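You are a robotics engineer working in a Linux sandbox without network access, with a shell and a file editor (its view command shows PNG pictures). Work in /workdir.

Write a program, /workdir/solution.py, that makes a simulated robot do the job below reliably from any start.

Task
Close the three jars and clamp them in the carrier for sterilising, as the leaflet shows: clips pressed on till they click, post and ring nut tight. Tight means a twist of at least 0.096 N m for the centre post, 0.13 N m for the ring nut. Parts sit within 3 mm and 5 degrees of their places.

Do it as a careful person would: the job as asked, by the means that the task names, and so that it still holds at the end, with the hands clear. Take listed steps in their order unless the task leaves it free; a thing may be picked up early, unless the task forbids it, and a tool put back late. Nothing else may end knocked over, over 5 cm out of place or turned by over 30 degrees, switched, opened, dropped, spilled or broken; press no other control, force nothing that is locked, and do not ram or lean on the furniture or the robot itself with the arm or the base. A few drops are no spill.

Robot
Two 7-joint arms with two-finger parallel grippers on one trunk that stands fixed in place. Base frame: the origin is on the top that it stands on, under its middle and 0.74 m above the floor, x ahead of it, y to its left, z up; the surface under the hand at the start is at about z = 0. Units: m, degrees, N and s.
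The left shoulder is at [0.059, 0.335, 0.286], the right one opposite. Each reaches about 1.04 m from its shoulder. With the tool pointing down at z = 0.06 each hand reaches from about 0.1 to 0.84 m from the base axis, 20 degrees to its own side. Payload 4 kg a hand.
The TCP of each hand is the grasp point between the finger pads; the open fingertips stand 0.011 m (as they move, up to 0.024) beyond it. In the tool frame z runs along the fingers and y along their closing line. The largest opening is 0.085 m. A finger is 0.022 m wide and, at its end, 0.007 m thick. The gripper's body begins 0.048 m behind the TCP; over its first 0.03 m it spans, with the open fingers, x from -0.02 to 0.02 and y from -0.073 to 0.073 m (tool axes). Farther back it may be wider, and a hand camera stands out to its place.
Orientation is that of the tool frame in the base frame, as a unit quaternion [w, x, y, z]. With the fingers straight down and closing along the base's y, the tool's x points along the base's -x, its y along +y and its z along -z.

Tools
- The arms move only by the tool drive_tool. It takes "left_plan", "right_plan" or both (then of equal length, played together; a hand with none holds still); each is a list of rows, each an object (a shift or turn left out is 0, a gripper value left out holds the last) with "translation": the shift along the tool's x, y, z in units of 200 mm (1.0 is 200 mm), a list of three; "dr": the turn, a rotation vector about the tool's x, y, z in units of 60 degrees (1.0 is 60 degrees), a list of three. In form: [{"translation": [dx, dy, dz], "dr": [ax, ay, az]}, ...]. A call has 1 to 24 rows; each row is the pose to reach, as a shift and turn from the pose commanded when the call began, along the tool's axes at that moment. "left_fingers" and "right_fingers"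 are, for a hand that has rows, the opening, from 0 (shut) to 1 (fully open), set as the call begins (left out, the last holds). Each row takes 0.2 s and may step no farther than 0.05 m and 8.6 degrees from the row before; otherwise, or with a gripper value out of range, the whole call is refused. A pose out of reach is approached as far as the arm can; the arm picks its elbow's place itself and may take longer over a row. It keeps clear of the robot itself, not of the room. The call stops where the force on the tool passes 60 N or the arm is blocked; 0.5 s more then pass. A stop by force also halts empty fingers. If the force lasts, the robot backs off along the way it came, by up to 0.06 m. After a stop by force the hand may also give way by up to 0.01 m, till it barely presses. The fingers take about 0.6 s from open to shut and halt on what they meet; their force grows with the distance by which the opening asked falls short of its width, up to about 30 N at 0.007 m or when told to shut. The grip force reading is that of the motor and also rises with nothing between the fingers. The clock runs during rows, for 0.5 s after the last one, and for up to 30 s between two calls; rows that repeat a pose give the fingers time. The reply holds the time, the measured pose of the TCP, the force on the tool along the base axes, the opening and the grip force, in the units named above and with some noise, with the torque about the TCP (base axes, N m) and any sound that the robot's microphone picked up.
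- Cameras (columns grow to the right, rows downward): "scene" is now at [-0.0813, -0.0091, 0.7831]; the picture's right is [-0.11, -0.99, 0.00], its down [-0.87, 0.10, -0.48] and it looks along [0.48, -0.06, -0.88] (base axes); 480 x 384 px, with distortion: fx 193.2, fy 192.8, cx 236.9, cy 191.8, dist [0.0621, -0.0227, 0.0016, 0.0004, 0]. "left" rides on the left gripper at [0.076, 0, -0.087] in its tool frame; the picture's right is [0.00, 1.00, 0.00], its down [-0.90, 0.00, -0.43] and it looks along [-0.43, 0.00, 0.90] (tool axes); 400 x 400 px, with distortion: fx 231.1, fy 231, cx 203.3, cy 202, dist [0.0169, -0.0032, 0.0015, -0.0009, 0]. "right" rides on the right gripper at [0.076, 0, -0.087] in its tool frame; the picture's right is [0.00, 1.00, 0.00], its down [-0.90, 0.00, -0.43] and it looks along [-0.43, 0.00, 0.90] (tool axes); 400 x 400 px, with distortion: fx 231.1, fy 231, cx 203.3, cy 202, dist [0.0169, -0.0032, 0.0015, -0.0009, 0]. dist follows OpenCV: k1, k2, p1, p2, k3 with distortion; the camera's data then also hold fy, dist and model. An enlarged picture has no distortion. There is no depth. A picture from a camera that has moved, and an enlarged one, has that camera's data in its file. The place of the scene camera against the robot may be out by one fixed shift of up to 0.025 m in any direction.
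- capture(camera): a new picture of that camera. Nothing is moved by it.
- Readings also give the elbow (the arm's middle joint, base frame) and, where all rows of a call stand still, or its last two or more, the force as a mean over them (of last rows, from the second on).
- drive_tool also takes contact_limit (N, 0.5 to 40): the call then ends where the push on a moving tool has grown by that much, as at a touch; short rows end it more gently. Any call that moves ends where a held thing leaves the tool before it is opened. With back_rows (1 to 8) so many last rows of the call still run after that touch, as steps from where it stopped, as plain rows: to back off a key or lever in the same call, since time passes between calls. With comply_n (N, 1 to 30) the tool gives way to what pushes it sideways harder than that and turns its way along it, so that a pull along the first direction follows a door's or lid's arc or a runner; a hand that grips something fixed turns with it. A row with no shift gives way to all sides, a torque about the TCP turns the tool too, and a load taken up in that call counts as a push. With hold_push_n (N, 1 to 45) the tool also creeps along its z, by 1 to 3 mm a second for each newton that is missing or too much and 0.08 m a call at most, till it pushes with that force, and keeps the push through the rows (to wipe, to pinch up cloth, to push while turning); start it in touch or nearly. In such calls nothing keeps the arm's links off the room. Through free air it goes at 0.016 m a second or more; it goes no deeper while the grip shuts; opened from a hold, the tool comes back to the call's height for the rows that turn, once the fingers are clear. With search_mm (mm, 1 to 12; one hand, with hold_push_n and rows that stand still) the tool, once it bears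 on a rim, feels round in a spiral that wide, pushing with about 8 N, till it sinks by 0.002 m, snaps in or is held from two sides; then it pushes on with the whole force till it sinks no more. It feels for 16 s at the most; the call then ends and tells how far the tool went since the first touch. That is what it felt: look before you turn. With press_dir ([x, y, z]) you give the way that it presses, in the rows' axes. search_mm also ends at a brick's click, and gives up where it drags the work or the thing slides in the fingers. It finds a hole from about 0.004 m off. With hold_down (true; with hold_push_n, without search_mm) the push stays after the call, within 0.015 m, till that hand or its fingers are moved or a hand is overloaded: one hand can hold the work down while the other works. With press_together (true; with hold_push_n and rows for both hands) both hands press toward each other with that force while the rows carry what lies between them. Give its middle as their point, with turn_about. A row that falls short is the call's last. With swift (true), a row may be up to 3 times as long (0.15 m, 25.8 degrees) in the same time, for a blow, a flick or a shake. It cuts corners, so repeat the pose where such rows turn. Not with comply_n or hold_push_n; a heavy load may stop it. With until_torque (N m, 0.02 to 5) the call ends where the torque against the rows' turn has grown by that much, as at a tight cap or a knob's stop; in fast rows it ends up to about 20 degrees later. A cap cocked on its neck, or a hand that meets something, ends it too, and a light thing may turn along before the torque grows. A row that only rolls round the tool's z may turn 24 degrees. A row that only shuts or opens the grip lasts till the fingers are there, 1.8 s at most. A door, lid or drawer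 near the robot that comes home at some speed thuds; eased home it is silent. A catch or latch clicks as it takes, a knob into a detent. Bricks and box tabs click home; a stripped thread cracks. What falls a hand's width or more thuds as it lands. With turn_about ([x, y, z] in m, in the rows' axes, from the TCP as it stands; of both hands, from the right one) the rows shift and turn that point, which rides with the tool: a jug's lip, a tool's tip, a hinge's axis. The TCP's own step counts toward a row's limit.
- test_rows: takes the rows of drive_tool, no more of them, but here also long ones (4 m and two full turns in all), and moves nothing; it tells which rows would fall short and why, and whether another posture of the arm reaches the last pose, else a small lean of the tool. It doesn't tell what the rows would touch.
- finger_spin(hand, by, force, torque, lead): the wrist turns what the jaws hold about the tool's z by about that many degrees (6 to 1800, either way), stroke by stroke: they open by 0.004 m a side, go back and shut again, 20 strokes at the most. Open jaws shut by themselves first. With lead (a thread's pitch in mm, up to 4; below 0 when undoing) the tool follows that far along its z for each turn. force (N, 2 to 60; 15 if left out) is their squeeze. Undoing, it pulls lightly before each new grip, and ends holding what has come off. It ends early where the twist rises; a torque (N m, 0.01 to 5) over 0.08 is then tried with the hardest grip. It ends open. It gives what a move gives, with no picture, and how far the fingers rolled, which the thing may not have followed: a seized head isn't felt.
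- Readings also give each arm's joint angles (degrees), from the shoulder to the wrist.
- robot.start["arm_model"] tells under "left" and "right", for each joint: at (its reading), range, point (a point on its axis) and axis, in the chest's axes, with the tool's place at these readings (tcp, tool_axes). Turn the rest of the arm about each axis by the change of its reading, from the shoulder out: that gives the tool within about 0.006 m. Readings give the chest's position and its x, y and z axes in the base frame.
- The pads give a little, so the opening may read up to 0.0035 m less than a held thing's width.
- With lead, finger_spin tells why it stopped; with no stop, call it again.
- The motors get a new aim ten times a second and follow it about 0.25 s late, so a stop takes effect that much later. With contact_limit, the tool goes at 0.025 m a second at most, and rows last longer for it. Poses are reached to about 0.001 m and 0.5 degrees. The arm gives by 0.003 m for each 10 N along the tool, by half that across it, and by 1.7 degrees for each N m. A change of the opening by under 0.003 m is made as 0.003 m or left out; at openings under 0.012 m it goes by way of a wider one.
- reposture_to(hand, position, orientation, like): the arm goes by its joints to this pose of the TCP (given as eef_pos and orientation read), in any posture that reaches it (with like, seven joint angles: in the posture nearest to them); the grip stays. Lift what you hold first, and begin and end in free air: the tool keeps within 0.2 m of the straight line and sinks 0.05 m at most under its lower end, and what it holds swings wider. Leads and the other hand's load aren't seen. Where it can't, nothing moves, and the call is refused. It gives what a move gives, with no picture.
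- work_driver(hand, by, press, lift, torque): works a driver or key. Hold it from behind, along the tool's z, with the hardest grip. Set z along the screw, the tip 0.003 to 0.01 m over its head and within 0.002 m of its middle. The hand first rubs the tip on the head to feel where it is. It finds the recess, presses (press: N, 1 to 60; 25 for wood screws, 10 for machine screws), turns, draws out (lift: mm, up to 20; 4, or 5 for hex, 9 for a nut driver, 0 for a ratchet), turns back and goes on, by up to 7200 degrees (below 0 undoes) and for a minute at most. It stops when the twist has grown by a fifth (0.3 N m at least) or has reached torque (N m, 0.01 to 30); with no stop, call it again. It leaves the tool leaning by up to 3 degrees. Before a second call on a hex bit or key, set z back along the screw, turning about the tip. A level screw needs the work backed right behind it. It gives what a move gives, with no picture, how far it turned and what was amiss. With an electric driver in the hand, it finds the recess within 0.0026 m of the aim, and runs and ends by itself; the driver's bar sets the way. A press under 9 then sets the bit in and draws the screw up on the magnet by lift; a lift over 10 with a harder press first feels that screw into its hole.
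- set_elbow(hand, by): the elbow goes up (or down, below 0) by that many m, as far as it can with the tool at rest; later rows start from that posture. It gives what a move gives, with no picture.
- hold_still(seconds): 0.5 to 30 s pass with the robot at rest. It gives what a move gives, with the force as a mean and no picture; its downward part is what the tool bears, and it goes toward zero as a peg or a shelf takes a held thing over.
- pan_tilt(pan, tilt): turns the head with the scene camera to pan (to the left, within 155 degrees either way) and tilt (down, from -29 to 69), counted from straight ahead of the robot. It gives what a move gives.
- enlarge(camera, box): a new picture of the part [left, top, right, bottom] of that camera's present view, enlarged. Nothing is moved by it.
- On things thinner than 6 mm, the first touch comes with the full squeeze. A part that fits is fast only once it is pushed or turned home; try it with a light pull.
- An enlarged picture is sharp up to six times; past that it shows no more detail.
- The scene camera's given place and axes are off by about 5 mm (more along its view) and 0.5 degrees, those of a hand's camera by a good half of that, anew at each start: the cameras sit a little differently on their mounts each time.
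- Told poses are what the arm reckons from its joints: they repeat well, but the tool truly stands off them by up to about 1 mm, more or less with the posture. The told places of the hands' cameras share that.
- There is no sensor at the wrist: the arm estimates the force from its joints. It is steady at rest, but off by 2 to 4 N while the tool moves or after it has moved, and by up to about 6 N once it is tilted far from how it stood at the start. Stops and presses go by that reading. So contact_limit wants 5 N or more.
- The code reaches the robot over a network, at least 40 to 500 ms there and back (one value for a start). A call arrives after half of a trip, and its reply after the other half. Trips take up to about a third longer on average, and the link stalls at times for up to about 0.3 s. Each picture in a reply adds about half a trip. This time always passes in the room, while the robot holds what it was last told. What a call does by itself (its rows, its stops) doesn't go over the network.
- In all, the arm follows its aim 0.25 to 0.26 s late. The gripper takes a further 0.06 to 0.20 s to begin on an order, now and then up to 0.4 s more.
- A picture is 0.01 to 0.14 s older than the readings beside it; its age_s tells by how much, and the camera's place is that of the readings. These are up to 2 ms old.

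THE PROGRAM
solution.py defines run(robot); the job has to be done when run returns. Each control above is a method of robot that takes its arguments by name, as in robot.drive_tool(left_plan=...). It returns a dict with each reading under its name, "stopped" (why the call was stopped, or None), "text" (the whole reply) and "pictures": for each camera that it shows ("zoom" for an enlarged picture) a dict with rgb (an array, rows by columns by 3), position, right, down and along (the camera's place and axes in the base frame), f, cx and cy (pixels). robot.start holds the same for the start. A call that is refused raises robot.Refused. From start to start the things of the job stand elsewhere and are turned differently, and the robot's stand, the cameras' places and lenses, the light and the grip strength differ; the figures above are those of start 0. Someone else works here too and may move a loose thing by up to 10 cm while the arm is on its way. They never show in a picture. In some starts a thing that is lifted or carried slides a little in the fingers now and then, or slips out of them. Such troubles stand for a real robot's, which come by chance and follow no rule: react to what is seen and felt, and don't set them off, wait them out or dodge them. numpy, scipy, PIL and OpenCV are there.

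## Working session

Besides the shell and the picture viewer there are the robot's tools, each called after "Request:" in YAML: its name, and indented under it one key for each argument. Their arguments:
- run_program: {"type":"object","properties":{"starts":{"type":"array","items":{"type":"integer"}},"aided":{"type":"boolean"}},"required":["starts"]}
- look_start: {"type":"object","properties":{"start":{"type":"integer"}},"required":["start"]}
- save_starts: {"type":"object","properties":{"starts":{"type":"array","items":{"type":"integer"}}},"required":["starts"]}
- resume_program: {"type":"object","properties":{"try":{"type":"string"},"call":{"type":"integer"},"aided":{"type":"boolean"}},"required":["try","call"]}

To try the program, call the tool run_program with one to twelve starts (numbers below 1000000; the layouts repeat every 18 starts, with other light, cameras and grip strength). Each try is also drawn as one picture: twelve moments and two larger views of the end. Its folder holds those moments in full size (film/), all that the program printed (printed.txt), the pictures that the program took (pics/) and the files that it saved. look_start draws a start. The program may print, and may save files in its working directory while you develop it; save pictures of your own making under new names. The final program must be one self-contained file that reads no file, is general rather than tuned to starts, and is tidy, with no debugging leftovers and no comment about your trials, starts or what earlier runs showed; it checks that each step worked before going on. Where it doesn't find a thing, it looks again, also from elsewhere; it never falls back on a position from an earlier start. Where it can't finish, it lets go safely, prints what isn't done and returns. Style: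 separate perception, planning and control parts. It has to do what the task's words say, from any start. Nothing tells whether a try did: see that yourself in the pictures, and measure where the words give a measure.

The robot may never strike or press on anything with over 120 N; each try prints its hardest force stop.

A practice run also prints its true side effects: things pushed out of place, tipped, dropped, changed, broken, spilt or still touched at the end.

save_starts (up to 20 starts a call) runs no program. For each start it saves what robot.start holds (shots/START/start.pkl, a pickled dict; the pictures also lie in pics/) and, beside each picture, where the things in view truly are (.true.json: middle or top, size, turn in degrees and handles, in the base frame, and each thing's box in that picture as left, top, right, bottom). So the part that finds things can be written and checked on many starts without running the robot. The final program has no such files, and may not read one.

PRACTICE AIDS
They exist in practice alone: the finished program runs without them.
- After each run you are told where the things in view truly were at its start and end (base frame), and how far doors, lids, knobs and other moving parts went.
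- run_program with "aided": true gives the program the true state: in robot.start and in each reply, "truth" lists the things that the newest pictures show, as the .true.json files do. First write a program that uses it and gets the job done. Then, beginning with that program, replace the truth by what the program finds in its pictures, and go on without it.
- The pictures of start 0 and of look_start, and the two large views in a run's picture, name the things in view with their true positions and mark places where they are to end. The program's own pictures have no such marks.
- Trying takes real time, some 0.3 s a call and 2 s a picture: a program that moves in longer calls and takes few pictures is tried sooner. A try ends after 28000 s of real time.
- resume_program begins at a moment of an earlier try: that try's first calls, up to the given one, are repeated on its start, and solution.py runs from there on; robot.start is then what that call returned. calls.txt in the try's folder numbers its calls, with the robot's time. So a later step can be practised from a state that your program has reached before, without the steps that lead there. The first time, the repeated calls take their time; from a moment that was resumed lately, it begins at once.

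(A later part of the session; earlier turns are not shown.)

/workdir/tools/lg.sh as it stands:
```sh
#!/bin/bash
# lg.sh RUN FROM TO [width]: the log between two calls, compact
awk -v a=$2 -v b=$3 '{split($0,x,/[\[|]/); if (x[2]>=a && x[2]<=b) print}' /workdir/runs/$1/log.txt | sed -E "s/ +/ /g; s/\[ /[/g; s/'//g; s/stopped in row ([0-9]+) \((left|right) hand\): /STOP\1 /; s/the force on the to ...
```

```bash
cd /workdir; ls runs/020_start4 2>/dev/null | head; cat > tools/sh.sh <<'EOF'
#!/bin/bash
# sh.sh RUN FROM TO PATTERN: short log lines
/workdir/tools/lg.sh $1 $2 $3 ${5:-175} | grep -E "$4" | sed -E 's/Mz \S+ //; s/ cpu.*//; s/ d \[.*\] \S+ TRUE/ T/; s/\|[0-9]+s\]/]/'
EOF
chmod +x tools/sh.sh; tools/sh.sh 020_start0 0 152 calibrate; tools/sh.sh 020_start0 153 312 "fit|lower|touch|DONE|identify|STOP|SLID|CLEAR|next_move"
```

```text
log.txt
o
p
pics
printed.txt
solution.py
state186.pkl
state253.pkl
state273.pkl
state291.pkl
[15] calibrate right [2.6 1.1 0.2] [-0.15, 0.27, 0.11] carrier (405.8,-54.5,10.0|y59.8 t0.0)
[37] calibrate left [-2.6 0.6 2.1] [-0.07, 0.01, -0.15] carrier (405.9,-54.0,10.0|y59.7 t0.0)
[155] fit post 0.64/205 c1.06 (255.2,14.6,9.9|y-5.0 t0.0) T(255,15,72|y-90 t0 z10-135)
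[159] fit post 0.65/170 c1.03 (255.4,14.6,9.8|y-5.0 t0.0) T(255,15,72|y-90 t0 z10-135)
[159] fit held_post 0.74/167 c1.12 (255.6,14.8,7.1|y-5.0 t2.0) T(255,15,72|y-90 t0 z10-135)
[161] fit held_post 0.57/174 c0.89 (255.0,14.7,31.6|y-5.0 t2.0) T(255,15,97|y-90 t0 z35-159)
[161] fit held_post 0.68/173 c0.98 (253.7,14.2,30.4|y-5.0 t1.9) T(255,15,97|y-90 t0 z35-159)
[163] fit held_post 0.62/168 c0.82 (406.7,-52.8,52.8|y-44.9 t2.3) T(406,-52,117|y-133 t0 z55-180)
[163] fit held_post 0.65/178 c0.97 (404.3,-51.4,49.6|y-44.9 t1.7) T(406,-52,117|y-133 t0 z55-180)
[164] fit carrier 0.50/615 c0.71 (406.0,-54.9,10.2|y59.8 t0.0) T(405,-55,25|y-90 t0 z10-39)
[166] fit held_post 0.37/163 c0.60 (406.8,-54.1,41.1|y-44.9 t2.3) T(407,-53,106|y-133 t0 z43-168)
[166] fit held_post 0.65/174 c0.93 (405.1,-52.6,39.2|y-44.9 t1.2) T(407,-53,106|y-133 t0 z43-168)
[166] SLID post [-1. -0.7 1.9] [-0.4 1. -0. ]
[168] . drive r 8 {cl: 6.0} [404.6 -54.7 126.5] F [-2.2, -0.8, -1.8] o 0.0177 g 29.5 [STOP7 touch]
[168] lower 4.7 mm above
[174] fit post 0.68/207 c0.82 (404.3,-54.4,24.3|y-44.9 t0.0) T(405,-55,87|y-129 t0 z25-150)
[174] fit post 0.74/191 c0.61 (401.7,-52.8,22.1|y-44.9 t1.3) T(405,-55,87|y-129 t0 z25-150)
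[175] DONE post (404.3,-54.4,24.3|y-44.9 t0.0) TRUE(405,-55,87|y-129 t0 z25-150)
[175] next_move left jar (470.5,152.9,10.0|y-8.4 t0.0) w62 pitch 0->0 SEAT (434.7,-5.6,18.9|y-45.2 t0.0) cost 38
[179] fit jar 0.68/765 c1.45 (470.7,152.7,11.1|y-8.4 t0.0) T(470,152,50|y-179 t0 z10-90)
[183] fit jar 0.67/745 c1.49 (470.5,152.2,11.8|y-8.4 t0.0) T(470,152,50|y-179 t0 z10-90)
[183] fit held_jar 0.69/744 c1.52 (470.5,152.5,12.1|y-8.4 t0.5) T(470,152,50|y-179 t0 z10-90)
[185] fit held_jar 0.61/749 c1.33 (471.0,152.8,36.9|y-8.2 t0.3) T(470,153,75|y-179 t0 z35-114)
[185] fit held_jar 0.65/745 c1.41 (470.8,153.1,36.7|y-8.2 t0.5) T(470,153,75|y-179 t0 z35-114)
[187] fit held_jar 0.36/752 c0.46 (433.7,-5.4,55.8|y-45.4 t0.2) T(433,-5,94|y144 t0 z54-134)
[187] fit held_jar 0.52/751 c1.17 (434.4,-3.7,55.1|y-45.4 t0.6) T(433,-5,94|y144 t0 z54-134)
[187] SLID jar [-1.4 0.8 0.7] [0.4 -0.1 -0. ]
[188] fit carrier 0.64/585 c0.79 (406.0,-54.1,10.4|y59.8 t0.0) T(405,-55,25|y-90 t0 z10-39)
[190] fit held_jar 0.58/744 c1.30 (434.6,-4.0,44.1|y-45.4 t0.6) T(433,-5,83|y144 t0 z43-123)
[190] fit held_jar 0.66/744 c1.42 (433.7,-4.6,44.8|y-45.4 t0.3) T(433,-5,83|y144 t0 z43-123)
[191] . drive l 10 {cl: 6.0} [433.8 -5.2 97.4] F [0.0, -0.4, -3.0] o 0.0609 g 29.7 [STOP10 touch]
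[191] lower 1.0 mm above
[194] fit jar 0.70/741 c1.44 (433.3,-5.3,20.4|y-45.4 t0.0) T(433,-6,59|y144 t0 z19-99)
[194] fit jar 0.66/737 c1.45 (432.5,-7.0,21.6|y-45.4 t1.2) T(433,-6,59|y144 t0 z19-99)
[195] DONE jar (433.3,-5.3,20.4|y-45.4 t0.0) TRUE(433,-6,59|y144 t0 z19-99)
[195] next_move left jar (371.5,96.9,10.0|y-9.2 t0.0) w62 pitch 0->0 SEAT (349.0,-53.8,19.1|y-30.2 t0.0) cost 31
[198] fit jar 0.74/765 c1.63 (371.6,96.9,11.2|y-9.2 t0.0) T(371,96,50|y-8 t0 z10-90)
[201] fit jar 0.68/746 c1.71 (371.3,96.9,11.5|y-9.2 t0.0) T(371,96,50|y-8 t0 z10-90)
[201] fit held_jar 0.70/746 c1.74 (371.6,97.1,11.7|y-9.2 t0.5) T(371,96,50|y-8 t0 z10-90)
[203] fit held_jar 0.68/746 c1.71 (371.5,97.2,36.8|y-9.2 t0.5) T(371,96,75|y-8 t0 z35-115)
[203] fit held_jar 0.70/746 c1.77 (371.6,97.3,37.0|y-9.2 t0.5) T(371,96,75|y-8 t0 z35-115)
[205] fit held_jar 0.58/750 c1.45 (348.8,-53.7,55.9|y-30.5 t0.2) T(348,-54,94|y-29 t0 z54-134)
[205] fit held_jar 0.68/748 c1.64 (348.5,-53.4,56.1|y-30.5 t0.2) T(348,-54,94|y-29 t0 z54-134)
[206] fit carrier 0.58/372 c0.58 (405.8,-54.6,11.1|y60.0 t0.0) T(405,-55,25|y-90 t0 z10-39)
[208] fit held_jar 0.51/750 c1.26 (348.9,-54.1,45.0|y-30.8 t0.2) T(348,-55,83|y-30 t0 z43-123)
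[208] fit held_jar 0.68/748 c1.68 (348.4,-53.8,44.9|y-30.8 t0.2) T(348,-55,83|y-30 t0 z43-123)
[208] SLID jar [0.5 0.5 0.2] [0.1 -0. 0. ]
[210] . drive l 10 {cl: 6.0} [350.9 -55.3 97.1] F [1.0, 0.2, -4.1] o 0.0615 g 30.3 [STOP10 touch]
[210] lower 0.5 mm above
[213] fit jar 0.68/764 c1.48 (349.5,-55.1,20.5|y-30.5 t0.0) T(349,-56,59|y-29 t0 z19-99)
[213] fit jar 0.67/743 c1.49 (348.7,-55.1,21.2|y-30.5 t0.4) T(349,-56,59|y-29 t0 z19-99)
[214] DONE jar (349.5,-55.1,20.5|y-30.5 t0.0) TRUE(349,-56,59|y-29 t0 z19-99)
[214] next_move left jar (247.8,107.2,10.0|y-6.6 t0.0) w62 pitch 0->0 SEAT (434.2,-104.0,19.8|y105.0 t0.0) cost 89
[217] fit jar 0.70/765 c1.41 (247.4,106.7,10.9|y-6.6 t0.0) T(247,106,50|y169 t0 z10-90)
[221] fit jar 0.62/747 c1.42 (247.1,108.2,11.3|y-6.6 t0.0) T(247,107,50|y170 t0 z10-90)
[221] fit held_jar 0.64/747 c1.47 (247.3,108.2,11.5|y-6.6 t0.4) T(247,107,50|y170 t0 z10-90)
[223] fit held_jar 0.64/747 c1.58 (247.6,107.9,36.3|y-6.6 t0.4) T(247,107,75|y170 t0 z35-114)
[223] fit held_jar 0.64/747 c1.58 (247.5,108.0,36.4|y-6.6 t0.4) T(247,107,75|y170 t0 z35-114)
[225] fit held_jar 0.34/743 c0.44 (435.0,-103.7,56.2|y104.7 t0.5) T(435,-103,94|y-79 t0 z54-134)
[225] fit held_jar 0.48/743 c1.14 (433.5,-101.1,54.2|y104.7 t1.2) T(435,-103,94|y-79 t0 z54-134)
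[225] SLID jar [-2.5 -0.5 2. ] [0.8 -0.6 0. ]
[226] fit carrier 0.60/278 c0.41 (406.5,-54.3,11.3|y59.8 t0.0) T(405,-55,25|y-90 t0 z10-39)
[228] fit held_jar 0.41/743 c0.78 (434.8,-103.3,44.7|y104.8 t0.4) T(436,-105,85|y-79 t1 z44-125)
[228] fit held_jar 0.57/747 c1.51 (436.1,-104.7,46.0|y104.8 t0.3) T(436,-105,85|y-79 t1 z44-125)
[228] SLID jar [1.8 -0.5 -1.3] [0.2 0.1 0. ]
[230] lower -0.1 mm above
[233] fit jar 0.62/751 c1.14 (435.0,-103.8,20.7|y104.7 t0.0) T(434,-104,59|y-79 t0 z19-99)
[233] fit jar 0.62/740 c1.21 (435.6,-104.7,21.4|y104.7 t0.7) T(434,-104,59|y-79 t0 z19-99)
[234] DONE jar (435.0,-103.8,20.7|y104.7 t0.0) TRUE(434,-104,59|y-79 t0 z19-99)
[234] next_move left seal (465.8,236.3,18.0|y-180.0 t0.0) w10 pitch 15->15 SEAT (433.3,-5.3,90.9|y59.8 t0.0) cost 257
[237] fit seal 0.77/280 c1.10 (467.0,235.7,18.9|y179.7 t0.0) T(461,235,19|y-90 t0 z18-21)
[240] fit seal 0.80/272 c1.09 (466.8,235.4,19.4|y179.5 t0.0) T(461,235,19|y-91 t0 z18-21)
[240] fit held_seal 0.80/272 c1.09 (466.9,235.4,19.5|y179.5 t0.1) T(461,235,19|y-91 t0 z18-21)
[242] fit held_seal 0.67/272 c1.05 (466.2,235.2,44.8|y179.5 t0.1) T(461,235,44|y-91 t0 z43-46)
[242] fit held_seal 0.69/272 c1.12 (466.1,235.3,43.7|y179.4 t1.1) T(461,235,44|y-91 t0 z43-46)
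[244] fit held_seal 0.41/272 c0.58 (433.0,-5.6,116.8|y59.9 t0.3) T(436,-1,116|y149 t0 z115-118)
[244] fit held_seal 0.73/271 c1.20 (433.3,-4.1,116.1|y59.8 t1.6) T(436,-1,116|y149 t0 z115-118)
[244] SLID seal [-1.3 0.5 0.8] [0.3 -1.6 -0.1]
[245] fit jar 0.73/584 c1.44 (432.7,-6.0,20.4|y-45.4 t0.0) T(433,-6,59|y144 t0 z19-99)
[247] fit held_seal 0.66/272 c1.08 (432.6,-6.2,104.4|y59.7 t0.4) T(435,-3,105|y149 t1 z103-107)
[247] fit held_seal 0.73/272 c1.15 (432.6,-6.1,105.1|y59.8 t0.4) T(435,-3,105|y149 t1 z103-107)
[250] lower 0.9 mm above
[253] fit seal 0.74/279 c1.07 (432.2,-6.0,91.1|y59.1 t0.0) T(434,-3,92|y149 t2 z90-94)
[253] fit seal 0.74/279 c1.07 (432.1,-6.1,91.3|y59.0 t0.6) T(434,-3,92|y149 t2 z90-94)
[254] DONE seal (432.2,-6.0,91.1|y59.1 t0.0) TRUE(434,-3,92|y149 t2 z90-94)
[254] next_move left seal (369.8,235.8,18.0|y179.7 t0.0) w10 pitch 15->15 SEAT (349.5,-55.1,91.0|y179.8 t0.0) cost 265
[257] fit seal 0.80/280 c1.07 (370.7,235.2,18.7|y179.7 t0.0) T(365,235,19|y-90 t0 z18-21)
[261] fit seal 0.78/272 c1.02 (371.2,235.1,19.7|y179.1 t0.0) T(366,235,20|y-91 t0 z19-21)
[261] fit held_seal 0.78/272 c1.03 (371.3,235.1,19.9|y179.1 t0.1) T(366,235,20|y-91 t0 z19-21)
[263] fit held_seal 0.66/272 c1.04 (371.3,235.3,45.0|y179.1 t0.0) T(366,235,45|y-91 t0 z43-46)
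[263] fit held_seal 0.70/272 c1.11 (371.4,235.2,44.1|y179.0 t0.6) T(366,235,45|y-91 t0 z43-46)
[265] fit held_seal 0.69/272 c1.09 (348.7,-55.0,116.3|y179.6 t0.3) T(343,-55,116|y-91 t0 z115-118)
[265] fit held_seal 0.70/272 c1.14 (348.8,-55.0,115.9|y179.3 t1.3) T(343,-55,116|y-91 t0 z115-118)
[266] fit jar 0.63/585 c1.14 (350.8,-55.7,20.2|y-30.5 t0.0) T(349,-56,59|y-29 t0 z19-99)
[268] fit held_seal 0.60/272 c0.95 (350.4,-56.1,104.4|y179.5 t0.2) T(345,-56,104|y-91 t0 z103-106)
[268] fit held_seal 0.67/272 c1.06 (350.3,-55.8,104.0|y179.2 t0.7) T(345,-56,104|y-91 t0 z103-106)
[271] lower -0.1 mm above
[274] fit seal 0.65/280 c0.97 (349.5,-55.5,91.1|y179.5 t0.0) T(345,-56,93|y-90 t4 z89-97)
[274] fit seal 0.68/278 c1.01 (350.0,-55.5,92.0|y179.5 t2.2) T(345,-56,93|y-90 t4 z89-97)
[275] DONE seal (349.5,-55.5,91.1|y179.5 t0.0) TRUE(345,-56,93|y-90 t4 z89-97)
[275] next_move left seal (273.4,236.5,18.0|y179.7 t0.0) w10 pitch 25->25 SEAT (435.0,-103.8,91.2|y-60.2 t0.0) cost 316
[278] fit seal 0.80/278 c1.06 (274.7,235.3,18.5|y179.7 t0.0) T(269,235,19|y-90 t0 z18-21)
[282] fit seal 0.81/270 c1.07 (275.1,235.4,18.9|y-179.9 t0.0) T(269,235,19|y-90 t0 z18-21)
[282] fit held_seal 0.82/270 c1.08 (275.2,235.5,19.1|y-179.9 t0.2) T(269,235,19|y-90 t0 z18-21)
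[283] . drive l 4 [239.5 235.2 65.8] F [-0.3, 1.5, -2.9] o 0.0 g 24.4 [STOP4 the held thing left the tool
[283] !! drive_tool STOP4 the held thing left the tool
[283] CLEAR HAND <run_path>.Setback: the seal has slipped out
[298] identify seal 0.26 c0.19 (238.7,274.7,11.7|y-29.7 t10.4) mid [241.7 273.2 13.5] TRUE(268,235,19|y-91 t0 z18-21) [292, 294, 298]
[304] identify seal 0.23 c0.13 (245.7,217.2,27.7|y-106.1 t42.2) mid [243.9 214.1 29. ] TRUE(268,235,19|y-91 t0 z18-21) [300, 302, 304]
[310] identify seal 0.29 c0.21 (281.6,253.7,31.8|y97.0 t11.2) mid [281.1 257. 33.6] TRUE(268,235,19|y-91 t0 z18-21) [306, 308, 310]
```

```bash
cd /workdir; ls; wc -l src/* dev/* tools/*; cat build.sh
```

```text
build.sh
dev
pics
runs
shots
solution.py
src
start0
tools
v
     29 src/00_head.py
    224 src/10_geometry.py
     87 src/20_parts.py
    129 src/30_picture.py
    128 src/32_fit.py
    208 src/34_search.py
    107 src/40_kin.py
    322 src/42_space.py
     51 src/44_views.py
     66 src/46_grips.py
    182 src/48_moves.py
    178 src/50_arm.py
    234 src/60_lookout.py
    114 src/70_handler.py
     83 src/80_job.py
      7 src/90_run.py
      8 dev/all.py
    122 dev/dbg.py
      0 dev/old
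      6 dev/survey.py
     36 tools/cam.py
     45 tools/data.py
      7 tools/ed.py
     31 tools/fitik.py
     12 tools/gripcheck.py
     20 tools/idents.py
      3 tools/lg.sh
     48 tools/mock.py
     17 tools/mont.py
     45 tools/plancheck.py
     30 tools/rank.py
     34 tools/rl.py
      3 tools/sh.sh
     44 tools/sizes.py
     13 tools/t1.py
     11 tools/truths.py
     48 tools/viz.py
   2732 total
#!/bin/bash
# build.sh [experiment file [state.pkl]]: without one, the final program
cd /workdir
if [ -n "$1" ]; then cat $(ls src/*.py | grep -v 90_) dev/dbg.py "$1" > solution.py; else cat src/*.py > solution.py; fi
if [ -n "$2" ]; then echo "BLOB='$(base64 -w0 $2)'" >> solution.py; fi
python3 -m py_compile solution.py && rm -rf __pycache__wc: dev/old: Is a directory
```

```bash
cd /workdir; cat src/00_head* src/10_geo* src/20_parts*
```

```text
"""Closes three jars and clamps them in the sterilising carrier.

The steps follow the leaflet: centre post, jars, seals, lids, clips, holder, ring nut.
Lengths are in metres and angles in degrees; a pose is a 4 x 4 matrix in the base frame.
"""
import contextlib
import copy
import functools
import itertools

import cv2
import numpy as np
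from scipy import ndimage
from scipy.optimize import least_squares
from scipy.spatial import ConvexHull
from scipy.spatial.transform import Rotation

MM = 0.001
X, Y, Z = np.eye(3)


class Setback(Exception):
    """A step did not work out, but may be tried again."""


class Unreachable(Setback):
    """No free way to a pose was found; nothing has moved."""


# ======================================================================================
# Geometry
# ======================================================================================

def norm(v):
    v = np.asarray(v)
    return np.sqrt(np.einsum("...i,...i", v, v))


def unit(v):
    v = np.asarray(v, float)
    return v / np.maximum(norm(v), 1e-12)[..., None]


def wrap(angle, period=360.0):
    return (angle + period / 2) % period - period / 2


def heading(angle):
    return np.array([np.cos(np.radians(angle)), np.sin(np.radians(angle)), 0.0])


def bearing(v):
    return np.degrees(np.arctan2(v[1], v[0]))


def angle_between(a, b):
    return np.degrees(np.arccos(np.clip(np.sum(unit(a) * unit(b), axis=-1), -1, 1)))


def shift(x, y=None, z=None):
    pose = np.eye(4)
    pose[:3, 3] = x if y is None else (x, y, z)
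    return pose


def turn(axis, angle):
    pose = np.eye(4)
    pose[:3, :3] = Rotation.from_rotvec(unit(axis) * np.radians(angle)).as_matrix()
    return pose


def frame(origin, y_axis, z_axis):
    """The pose with this z axis and a y axis as near to the given one as can be."""
    z_axis = unit(z_axis)
    x_axis = unit(np.cross(y_axis, z_axis))
    pose = shift(origin)
    pose[:3, :3] = np.c_[x_axis, np.cross(z_axis, x_axis), z_axis]
    return pose


def inverse(pose):
    return np.linalg.inv(pose)


def carry(pose, points):
    """Points (n, 3) moved by a pose, or by each of a stack of poses."""
    points = np.asarray(points, float)
    moved = points @ np.swapaxes(pose[..., :3, :3], -1, -2)
    return moved + (pose[..., None, :3, 3] if points.ndim > 1 else pose[..., :3, 3])


def twist(vector):
    """The small move given by a shift and a rotation vector (radians)."""
    pose = shift(vector[:3])
    pose[:3, :3] = Rotation.from_rotvec(vector[3:]).as_matrix()
    return pose


def turn_vector(a, b):
    """The rotation vector, in the axes of a, that turns pose a into pose b."""
    return Rotation.from_matrix(a[:3, :3].T @ b[:3, :3]).as_rotvec(degrees=True)


def gap(a, b):
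    """The distance and the angle between two poses."""
    return norm(a[:3, 3] - b[:3, 3]), norm(turn_vector(a, b))


def turned_about(pose, point, axis, angle):
    return shift(point) @ turn(axis, angle) @ shift(-np.asarray(point)) @ pose


def line(a, b, step=0.04, angle=7.5, extra_turns=0):
    """Evenly spaced poses from just after a to b; whole turns about the vertical may be added."""
    swing = Rotation.from_matrix(b[:3, :3] @ a[:3, :3].T)
    spin = 2 * np.degrees(np.arctan2(*swing.as_quat(canonical=True)[2:]))
    lean = (Rotation.from_euler("z", -spin, degrees=True) * swing).as_rotvec(degrees=True)
    spin += 360 * extra_turns
    count = max(norm(b[:3, 3] - a[:3, 3]) / step, np.hypot(spin, norm(lean)) / angle, 1)
    share = np.linspace(0, 1, int(np.ceil(count - 1e-6)) + 1)[1:, None]
    turns = (Rotation.from_rotvec(share * spin * Z, degrees=True)
             * Rotation.from_rotvec(share * lean, degrees=True))
    poses = np.tile(np.eye(4), (len(share), 1, 1))
    poses[:, :3, :3] = turns.as_matrix() @ a[:3, :3]
    poses[:, :3, 3] = a[:3, 3] + share * (b[:3, 3] - a[:3, 3])
    return poses


def polyline(poses, **spacing):
    return np.concatenate([line(a, b, **spacing) for a, b in zip(poses, poses[1:])])


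def ticks(low, high, spacing):
    """The middles of equal stretches, none longer than spacing."""
    count = max(1, int(np.ceil((high - low) / spacing - 1e-6)))
    return low + (np.arange(count) + 0.5) * (high - low) / count


def grid(*axes):
    return np.stack(np.meshgrid(*axes, indexing="ij"), -1).reshape(-1, len(axes))


def spokes(radius, spacing):
    angles = ticks(0, 2 * np.pi, min(spacing / radius, 0.5))
    return np.c_[np.cos(angles), np.sin(angles), 0 * angles]


def edge_rows(pose, points, tangents, bulge=0.0):
    """Rows of point, tangent and bulge; the outline of a round body lies a bulge beside its centre line."""
    tangents = np.broadcast_to(tangents, points.shape) @ pose[:3, :3].T
    return np.c_[carry(pose, points), tangents, np.full(len(points), bulge)]


class Box:
    """A box given by its extents along the axes of a pose."""

    def __init__(self, xs, ys, zs, pose=np.eye(4), scale=1.0):
        low, high = np.sort(np.array([xs, ys, zs], float) * scale).T
        self.half = (high - low) / 2
        self.pose = pose @ shift((high + low) / 2)

    def distance(self, points):
        beyond = np.abs((points - self.pose[:3, 3]) @ self.pose[:3, :3]) - self.half
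        deepest = np.maximum(np.maximum(beyond[..., 0], beyond[..., 1]), beyond[..., 2])
        return norm(np.maximum(beyond, 0)) + np.minimum(deepest, 0)

    def corners(self):
        return carry(self.pose, np.array(list(itertools.product((-1, 1), repeat=3))) * self.half)

    def surface(self, spacing):
        steps = [np.linspace(-h, h, int(np.ceil(2 * h / spacing)) + 1) for h in self.half]
        points = grid(*steps)
        return carry(self.pose, points[(np.abs(points) > self.half - 1e-9).any(1)])

    def edges(self, spacing):
        rows = []
        for axis, signs in itertools.product(range(3), itertools.product((-1, 1), repeat=2)):
            if self.half[axis] > 1.5 * MM:
                along = ticks(-self.half[axis], self.half[axis], spacing)[:, None] * np.eye(3)[axis]
                rows.append(edge_rows(self.pose, along + np.insert(signs, axis, 0) * self.half, np.eye(3)[axis]))
        return np.concatenate(rows)


class Cylinder:
    """A cylinder or tube round the z axis of a pose; its sizes are given in millimetres."""

    def __init__(self, radius, heights, bore=0.0, pose=np.eye(4)):
        self.radius, self.bore, self.pose = radius * MM, bore * MM, pose
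        self.low, self.high = np.array(heights) * MM
        self.walls = [self.radius, self.bore] if bore else [self.radius]

    def distance(self, points):
        local = (points - self.pose[:3, 3]) @ self.pose[:3, :3]
        r, z = norm(local[..., :2]), local[..., 2]
        across = np.maximum(r - self.radius, self.bore - r) if self.bore else r - self.radius
        along = np.maximum(z - self.high, self.low - z)
        return np.hypot(np.maximum(across, 0), np.maximum(along, 0)) + np.minimum(np.maximum(across, along), 0)

    def surface(self, spacing):
        heights = np.linspace(self.low, self.high, int(np.ceil((self.high - self.low) / spacing)) + 1)
        circles = [(self.radius, z) for z in heights]
        circles += itertools.product(np.arange(self.bore or spacing / 2, self.radius, spacing), (self.low, self.high))
        return carry(self.pose, np.concatenate([r * spokes(r, spacing) + z * Z for r, z in circles]))

    def edges(self, spacing):
        rows = [edge_rows(self.pose, r * spokes(r, spacing) + z * Z, np.cross(Z, spokes(r, spacing)))
                for r, z in itertools.product(self.walls, (self.low, self.high))]
        axis = ticks(self.low, self.high, spacing)[:, None] * Z
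        return np.concatenate(rows + [edge_rows(self.pose, axis, Z, side * self.radius) for side in (1, -1)])


class Circle:
    """An edge alone, round the z axis of a pose; its sizes are given in millimetres."""

    def __init__(self, radius, height, pose=np.eye(4)):
        self.radius, self.height, self.pose = radius * MM, height * MM, pose

    def edges(self, spacing):
        out = spokes(self.radius, spacing)
        return edge_rows(self.pose, self.radius * out + self.height * Z, np.cross(Z, out))


class Torus:
    """A ring of round section about the z axis of a pose; its sizes are given in millimetres."""

    def __init__(self, radius, thickness, pose):
        self.radius, self.tube, self.pose = radius * MM, thickness / 2 * MM, pose

    def distance(self, points):
        local = (points - self.pose[:3, 3]) @ self.pose[:3, :3]
        return np.hypot(norm(local[..., :2]) - self.radius, local[..., 2]) - self.tube

    def surface(self, spacing):
        out = spokes(self.radius, spacing)
        return carry(self.pose, np.concatenate([self.radius * out + self.tube * n for n in (out, -out, Z, -Z)]))

    def edges(self, spacing):
        out = spokes(self.radius, spacing)
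        return np.concatenate([edge_rows(self.pose, self.radius * out, np.cross(Z, out), side * self.tube)
                               for side in (1, -1)])


def moved(solid, pose):
    twin = copy.copy(solid)
    twin.pose = pose @ solid.pose
    return twin


def nearest(solids, points):
    """The signed distance from each point to the nearest of some solids."""
    return np.min([solid.distance(points) for solid in solids], axis=0)


# ======================================================================================
# The parts
# ======================================================================================

def block(xs, ys, zs, pose=np.eye(4)):
    return Box(xs, ys, zs, pose, scale=MM)


class Kind:
    """A kind of part, in a frame that has z up and its origin under the middle when it stands.

    solids give its shape; where it is of glass, shown are the edges that can be seen and opaque
    what hides things. A turn about z by period leaves it as it was (0: any turn does).
    rests are the directions in its frame that may point up when it lies on the table.
    colour is a hue, the spread of that hue and the least saturation.
    Rounded edges make it look smaller than it is: looks is the share that shows and the doubt about that.
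    """

    def __init__(self, name, solids, period, rests=(Z,), colour=None, shown=None, opaque=None, spacing=2 * MM,
                 looks=(0.996, 0.005)):
        self.name, self.solids, self.period, self.rests, self.colour = name, solids, period, unit(rests), colour
        self.glass, self.opaque = shown is not None, solids if opaque is None else opaque
        self.edges = np.concatenate([solid.edges(spacing) for solid in shown or solids])
        self.surface = np.concatenate([solid.surface(1.5 * spacing) for solid in solids])
        self.hull = self.surface[ConvexHull(self.surface).vertices]
        self.extents = np.c_[self.hull.min(0), self.hull.max(0)]
        self.middle = self.extents.mean(1) * (1 if period == 360 else Z)
        self.radius = norm(self.hull - self.middle).max()
        self.outline = self.surface[::len(self.surface) // 150 + 1]
        share, self.doubt = looks
        self.edges[:, :3] = self.middle + share * (self.edges[:, :3] - self.middle)
        self.edges[:, 6] *= share


RED, ORANGE, BRASS, GREEN, PALE_GREEN = (7, 7, 0.45), (18, 6, 0.7), (41, 8, 0.78), (143, 25, 0.33), (130, 45, 0.16)
BOARD_TOP, STICK_HEIGHT = 10 * MM, 8 * MM
CARRIER_ON_BOARD = shift(0.04, 0, BOARD_TOP) @ turn(Z, 60)
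RING_PLACES = [turn(Z, angle) @ shift(57 * MM, 0, 0) for angle in (0, 120, 240)]

BOARD = Kind("board", [block((-150, 150), (-350, 350), (0, 10))], 180, spacing=8 * MM)
STICKS = Kind("sticks", [block((-30, 30), (side * 8, side * 14), (-STICK_HEIGHT / MM, 0)) for side in (1, -1)], 180)
CARRIER = Kind("carrier", [Cylinder(98, (0, 6.5)), Cylinder(95, (6.5, 8.7)), Cylinder(11, (8.7, 14.3)), Cylinder(4, (14.3, 29))]
               + [Cylinder(31.2, (8.7, 18.7), 29, place) for place in RING_PLACES], 120,
               spacing=4 * MM, looks=(0.996, 0.002))
POST = Kind("post", [Cylinder(9, (0, 97)), Cylinder(4, (97, 123)), Cylinder(2.9, (123, 124.3))], 0, (Z, X), BRASS,
            looks=(0.995, 0.02))
JAR = Kind("jar", [Cylinder(27.5, (0, 66.5)), Cylinder(31, (66.5, 70.5)), Cylinder(22.5, (70.5, 80))], 0,
           (Z, X + 0.05 * Z), RED, opaque=[Cylinder(24.9, (4.5, 59.5))], looks=(0.998, 0.002),
           shown=[Cylinder(24.9, (4.5, 59.5)), Cylinder(27.5, (1, 65)), Circle(31, 66.5), Circle(31, 70.5),
                  Circle(22.7, 70.5), Circle(21.4, 79.8), Circle(20, 78)])
SEAL = Kind("seal", [Cylinder(30.5, (0, 2.5), 23.1), block((30, 37.7), (-5, 5), (0, 2.5))], 360, colour=ORANGE,
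            looks=(1.0, 0.002))
LID = Kind("lid", [Cylinder(30.7, (0, 12.3)), Cylinder(12.1, (12.3, 15))], 0, (Z, -Z), PALE_GREEN, opaque=[], looks=(0.993, 0.003),
           shown=[Cylinder(30.7, (0.2, 10.7)), Circle(29, 12.4), Circle(24.6, 0), Circle(23.7, 7.8),
                  Circle(12.1, 12.3), Circle(12.1, 15)])
CLIP = Kind("clip", [block((-34, 34), (-7, 7), (26, 28)), block((-9, 9), (-7, 7), (38, 40))]
            + [block((side * a, side * b), (-7, 7), zs) for side in (1, -1)
               for a, b, zs in ((32.4, 34, (0, 26)), (30.4, 32.4, (1, 3)), (7, 9, (28, 38)))], 180, (Z, Y, X, -Z))
HOLDER = Kind("holder", [Cylinder(14, (0, 16.2), 4.4)]
              + [block((12, 65.8), (-7.5, 7.5), (0.5, 3.8), turn(Z, angle)) for angle in (0, 120, 240)], 120, (Z, -Z), GREEN,
              looks=(0.997, 0.012))
NUT = Kind("nut", [Cylinder(13.9, (0, 14.1)), Cylinder(12, (14.1, 17.2)), Torus(15.9, 6.4, shift(0, 0, 34.1 * MM) @ turn(X, 90))],
           180, (Z, Y, Y + 0.8 * X, Y - 0.8 * X), BRASS)

STOCK = {SEAL: 3, HOLDER: 1, JAR: 3, LID: 3, NUT: 1, POST: 1, CLIP: 3}


class Part:
    """One thing on the table, with its pose as last seen; a part that has gone missing is lost."""

    def __init__(self, kind, pose):
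        self.kind, self.pose = kind, pose
        self.held = self.lost = self.fitted = False

    def middle(self):
        return carry(self.pose, self.kind.middle)

    def placed(self, solids):
        return [moved(solid, self.pose) for solid in solids]

    def tilt(self):
        return angle_between(self.pose[:3, 2], Z)

    def bounds(self):
        return Box(*self.kind.extents, self.pose)
```

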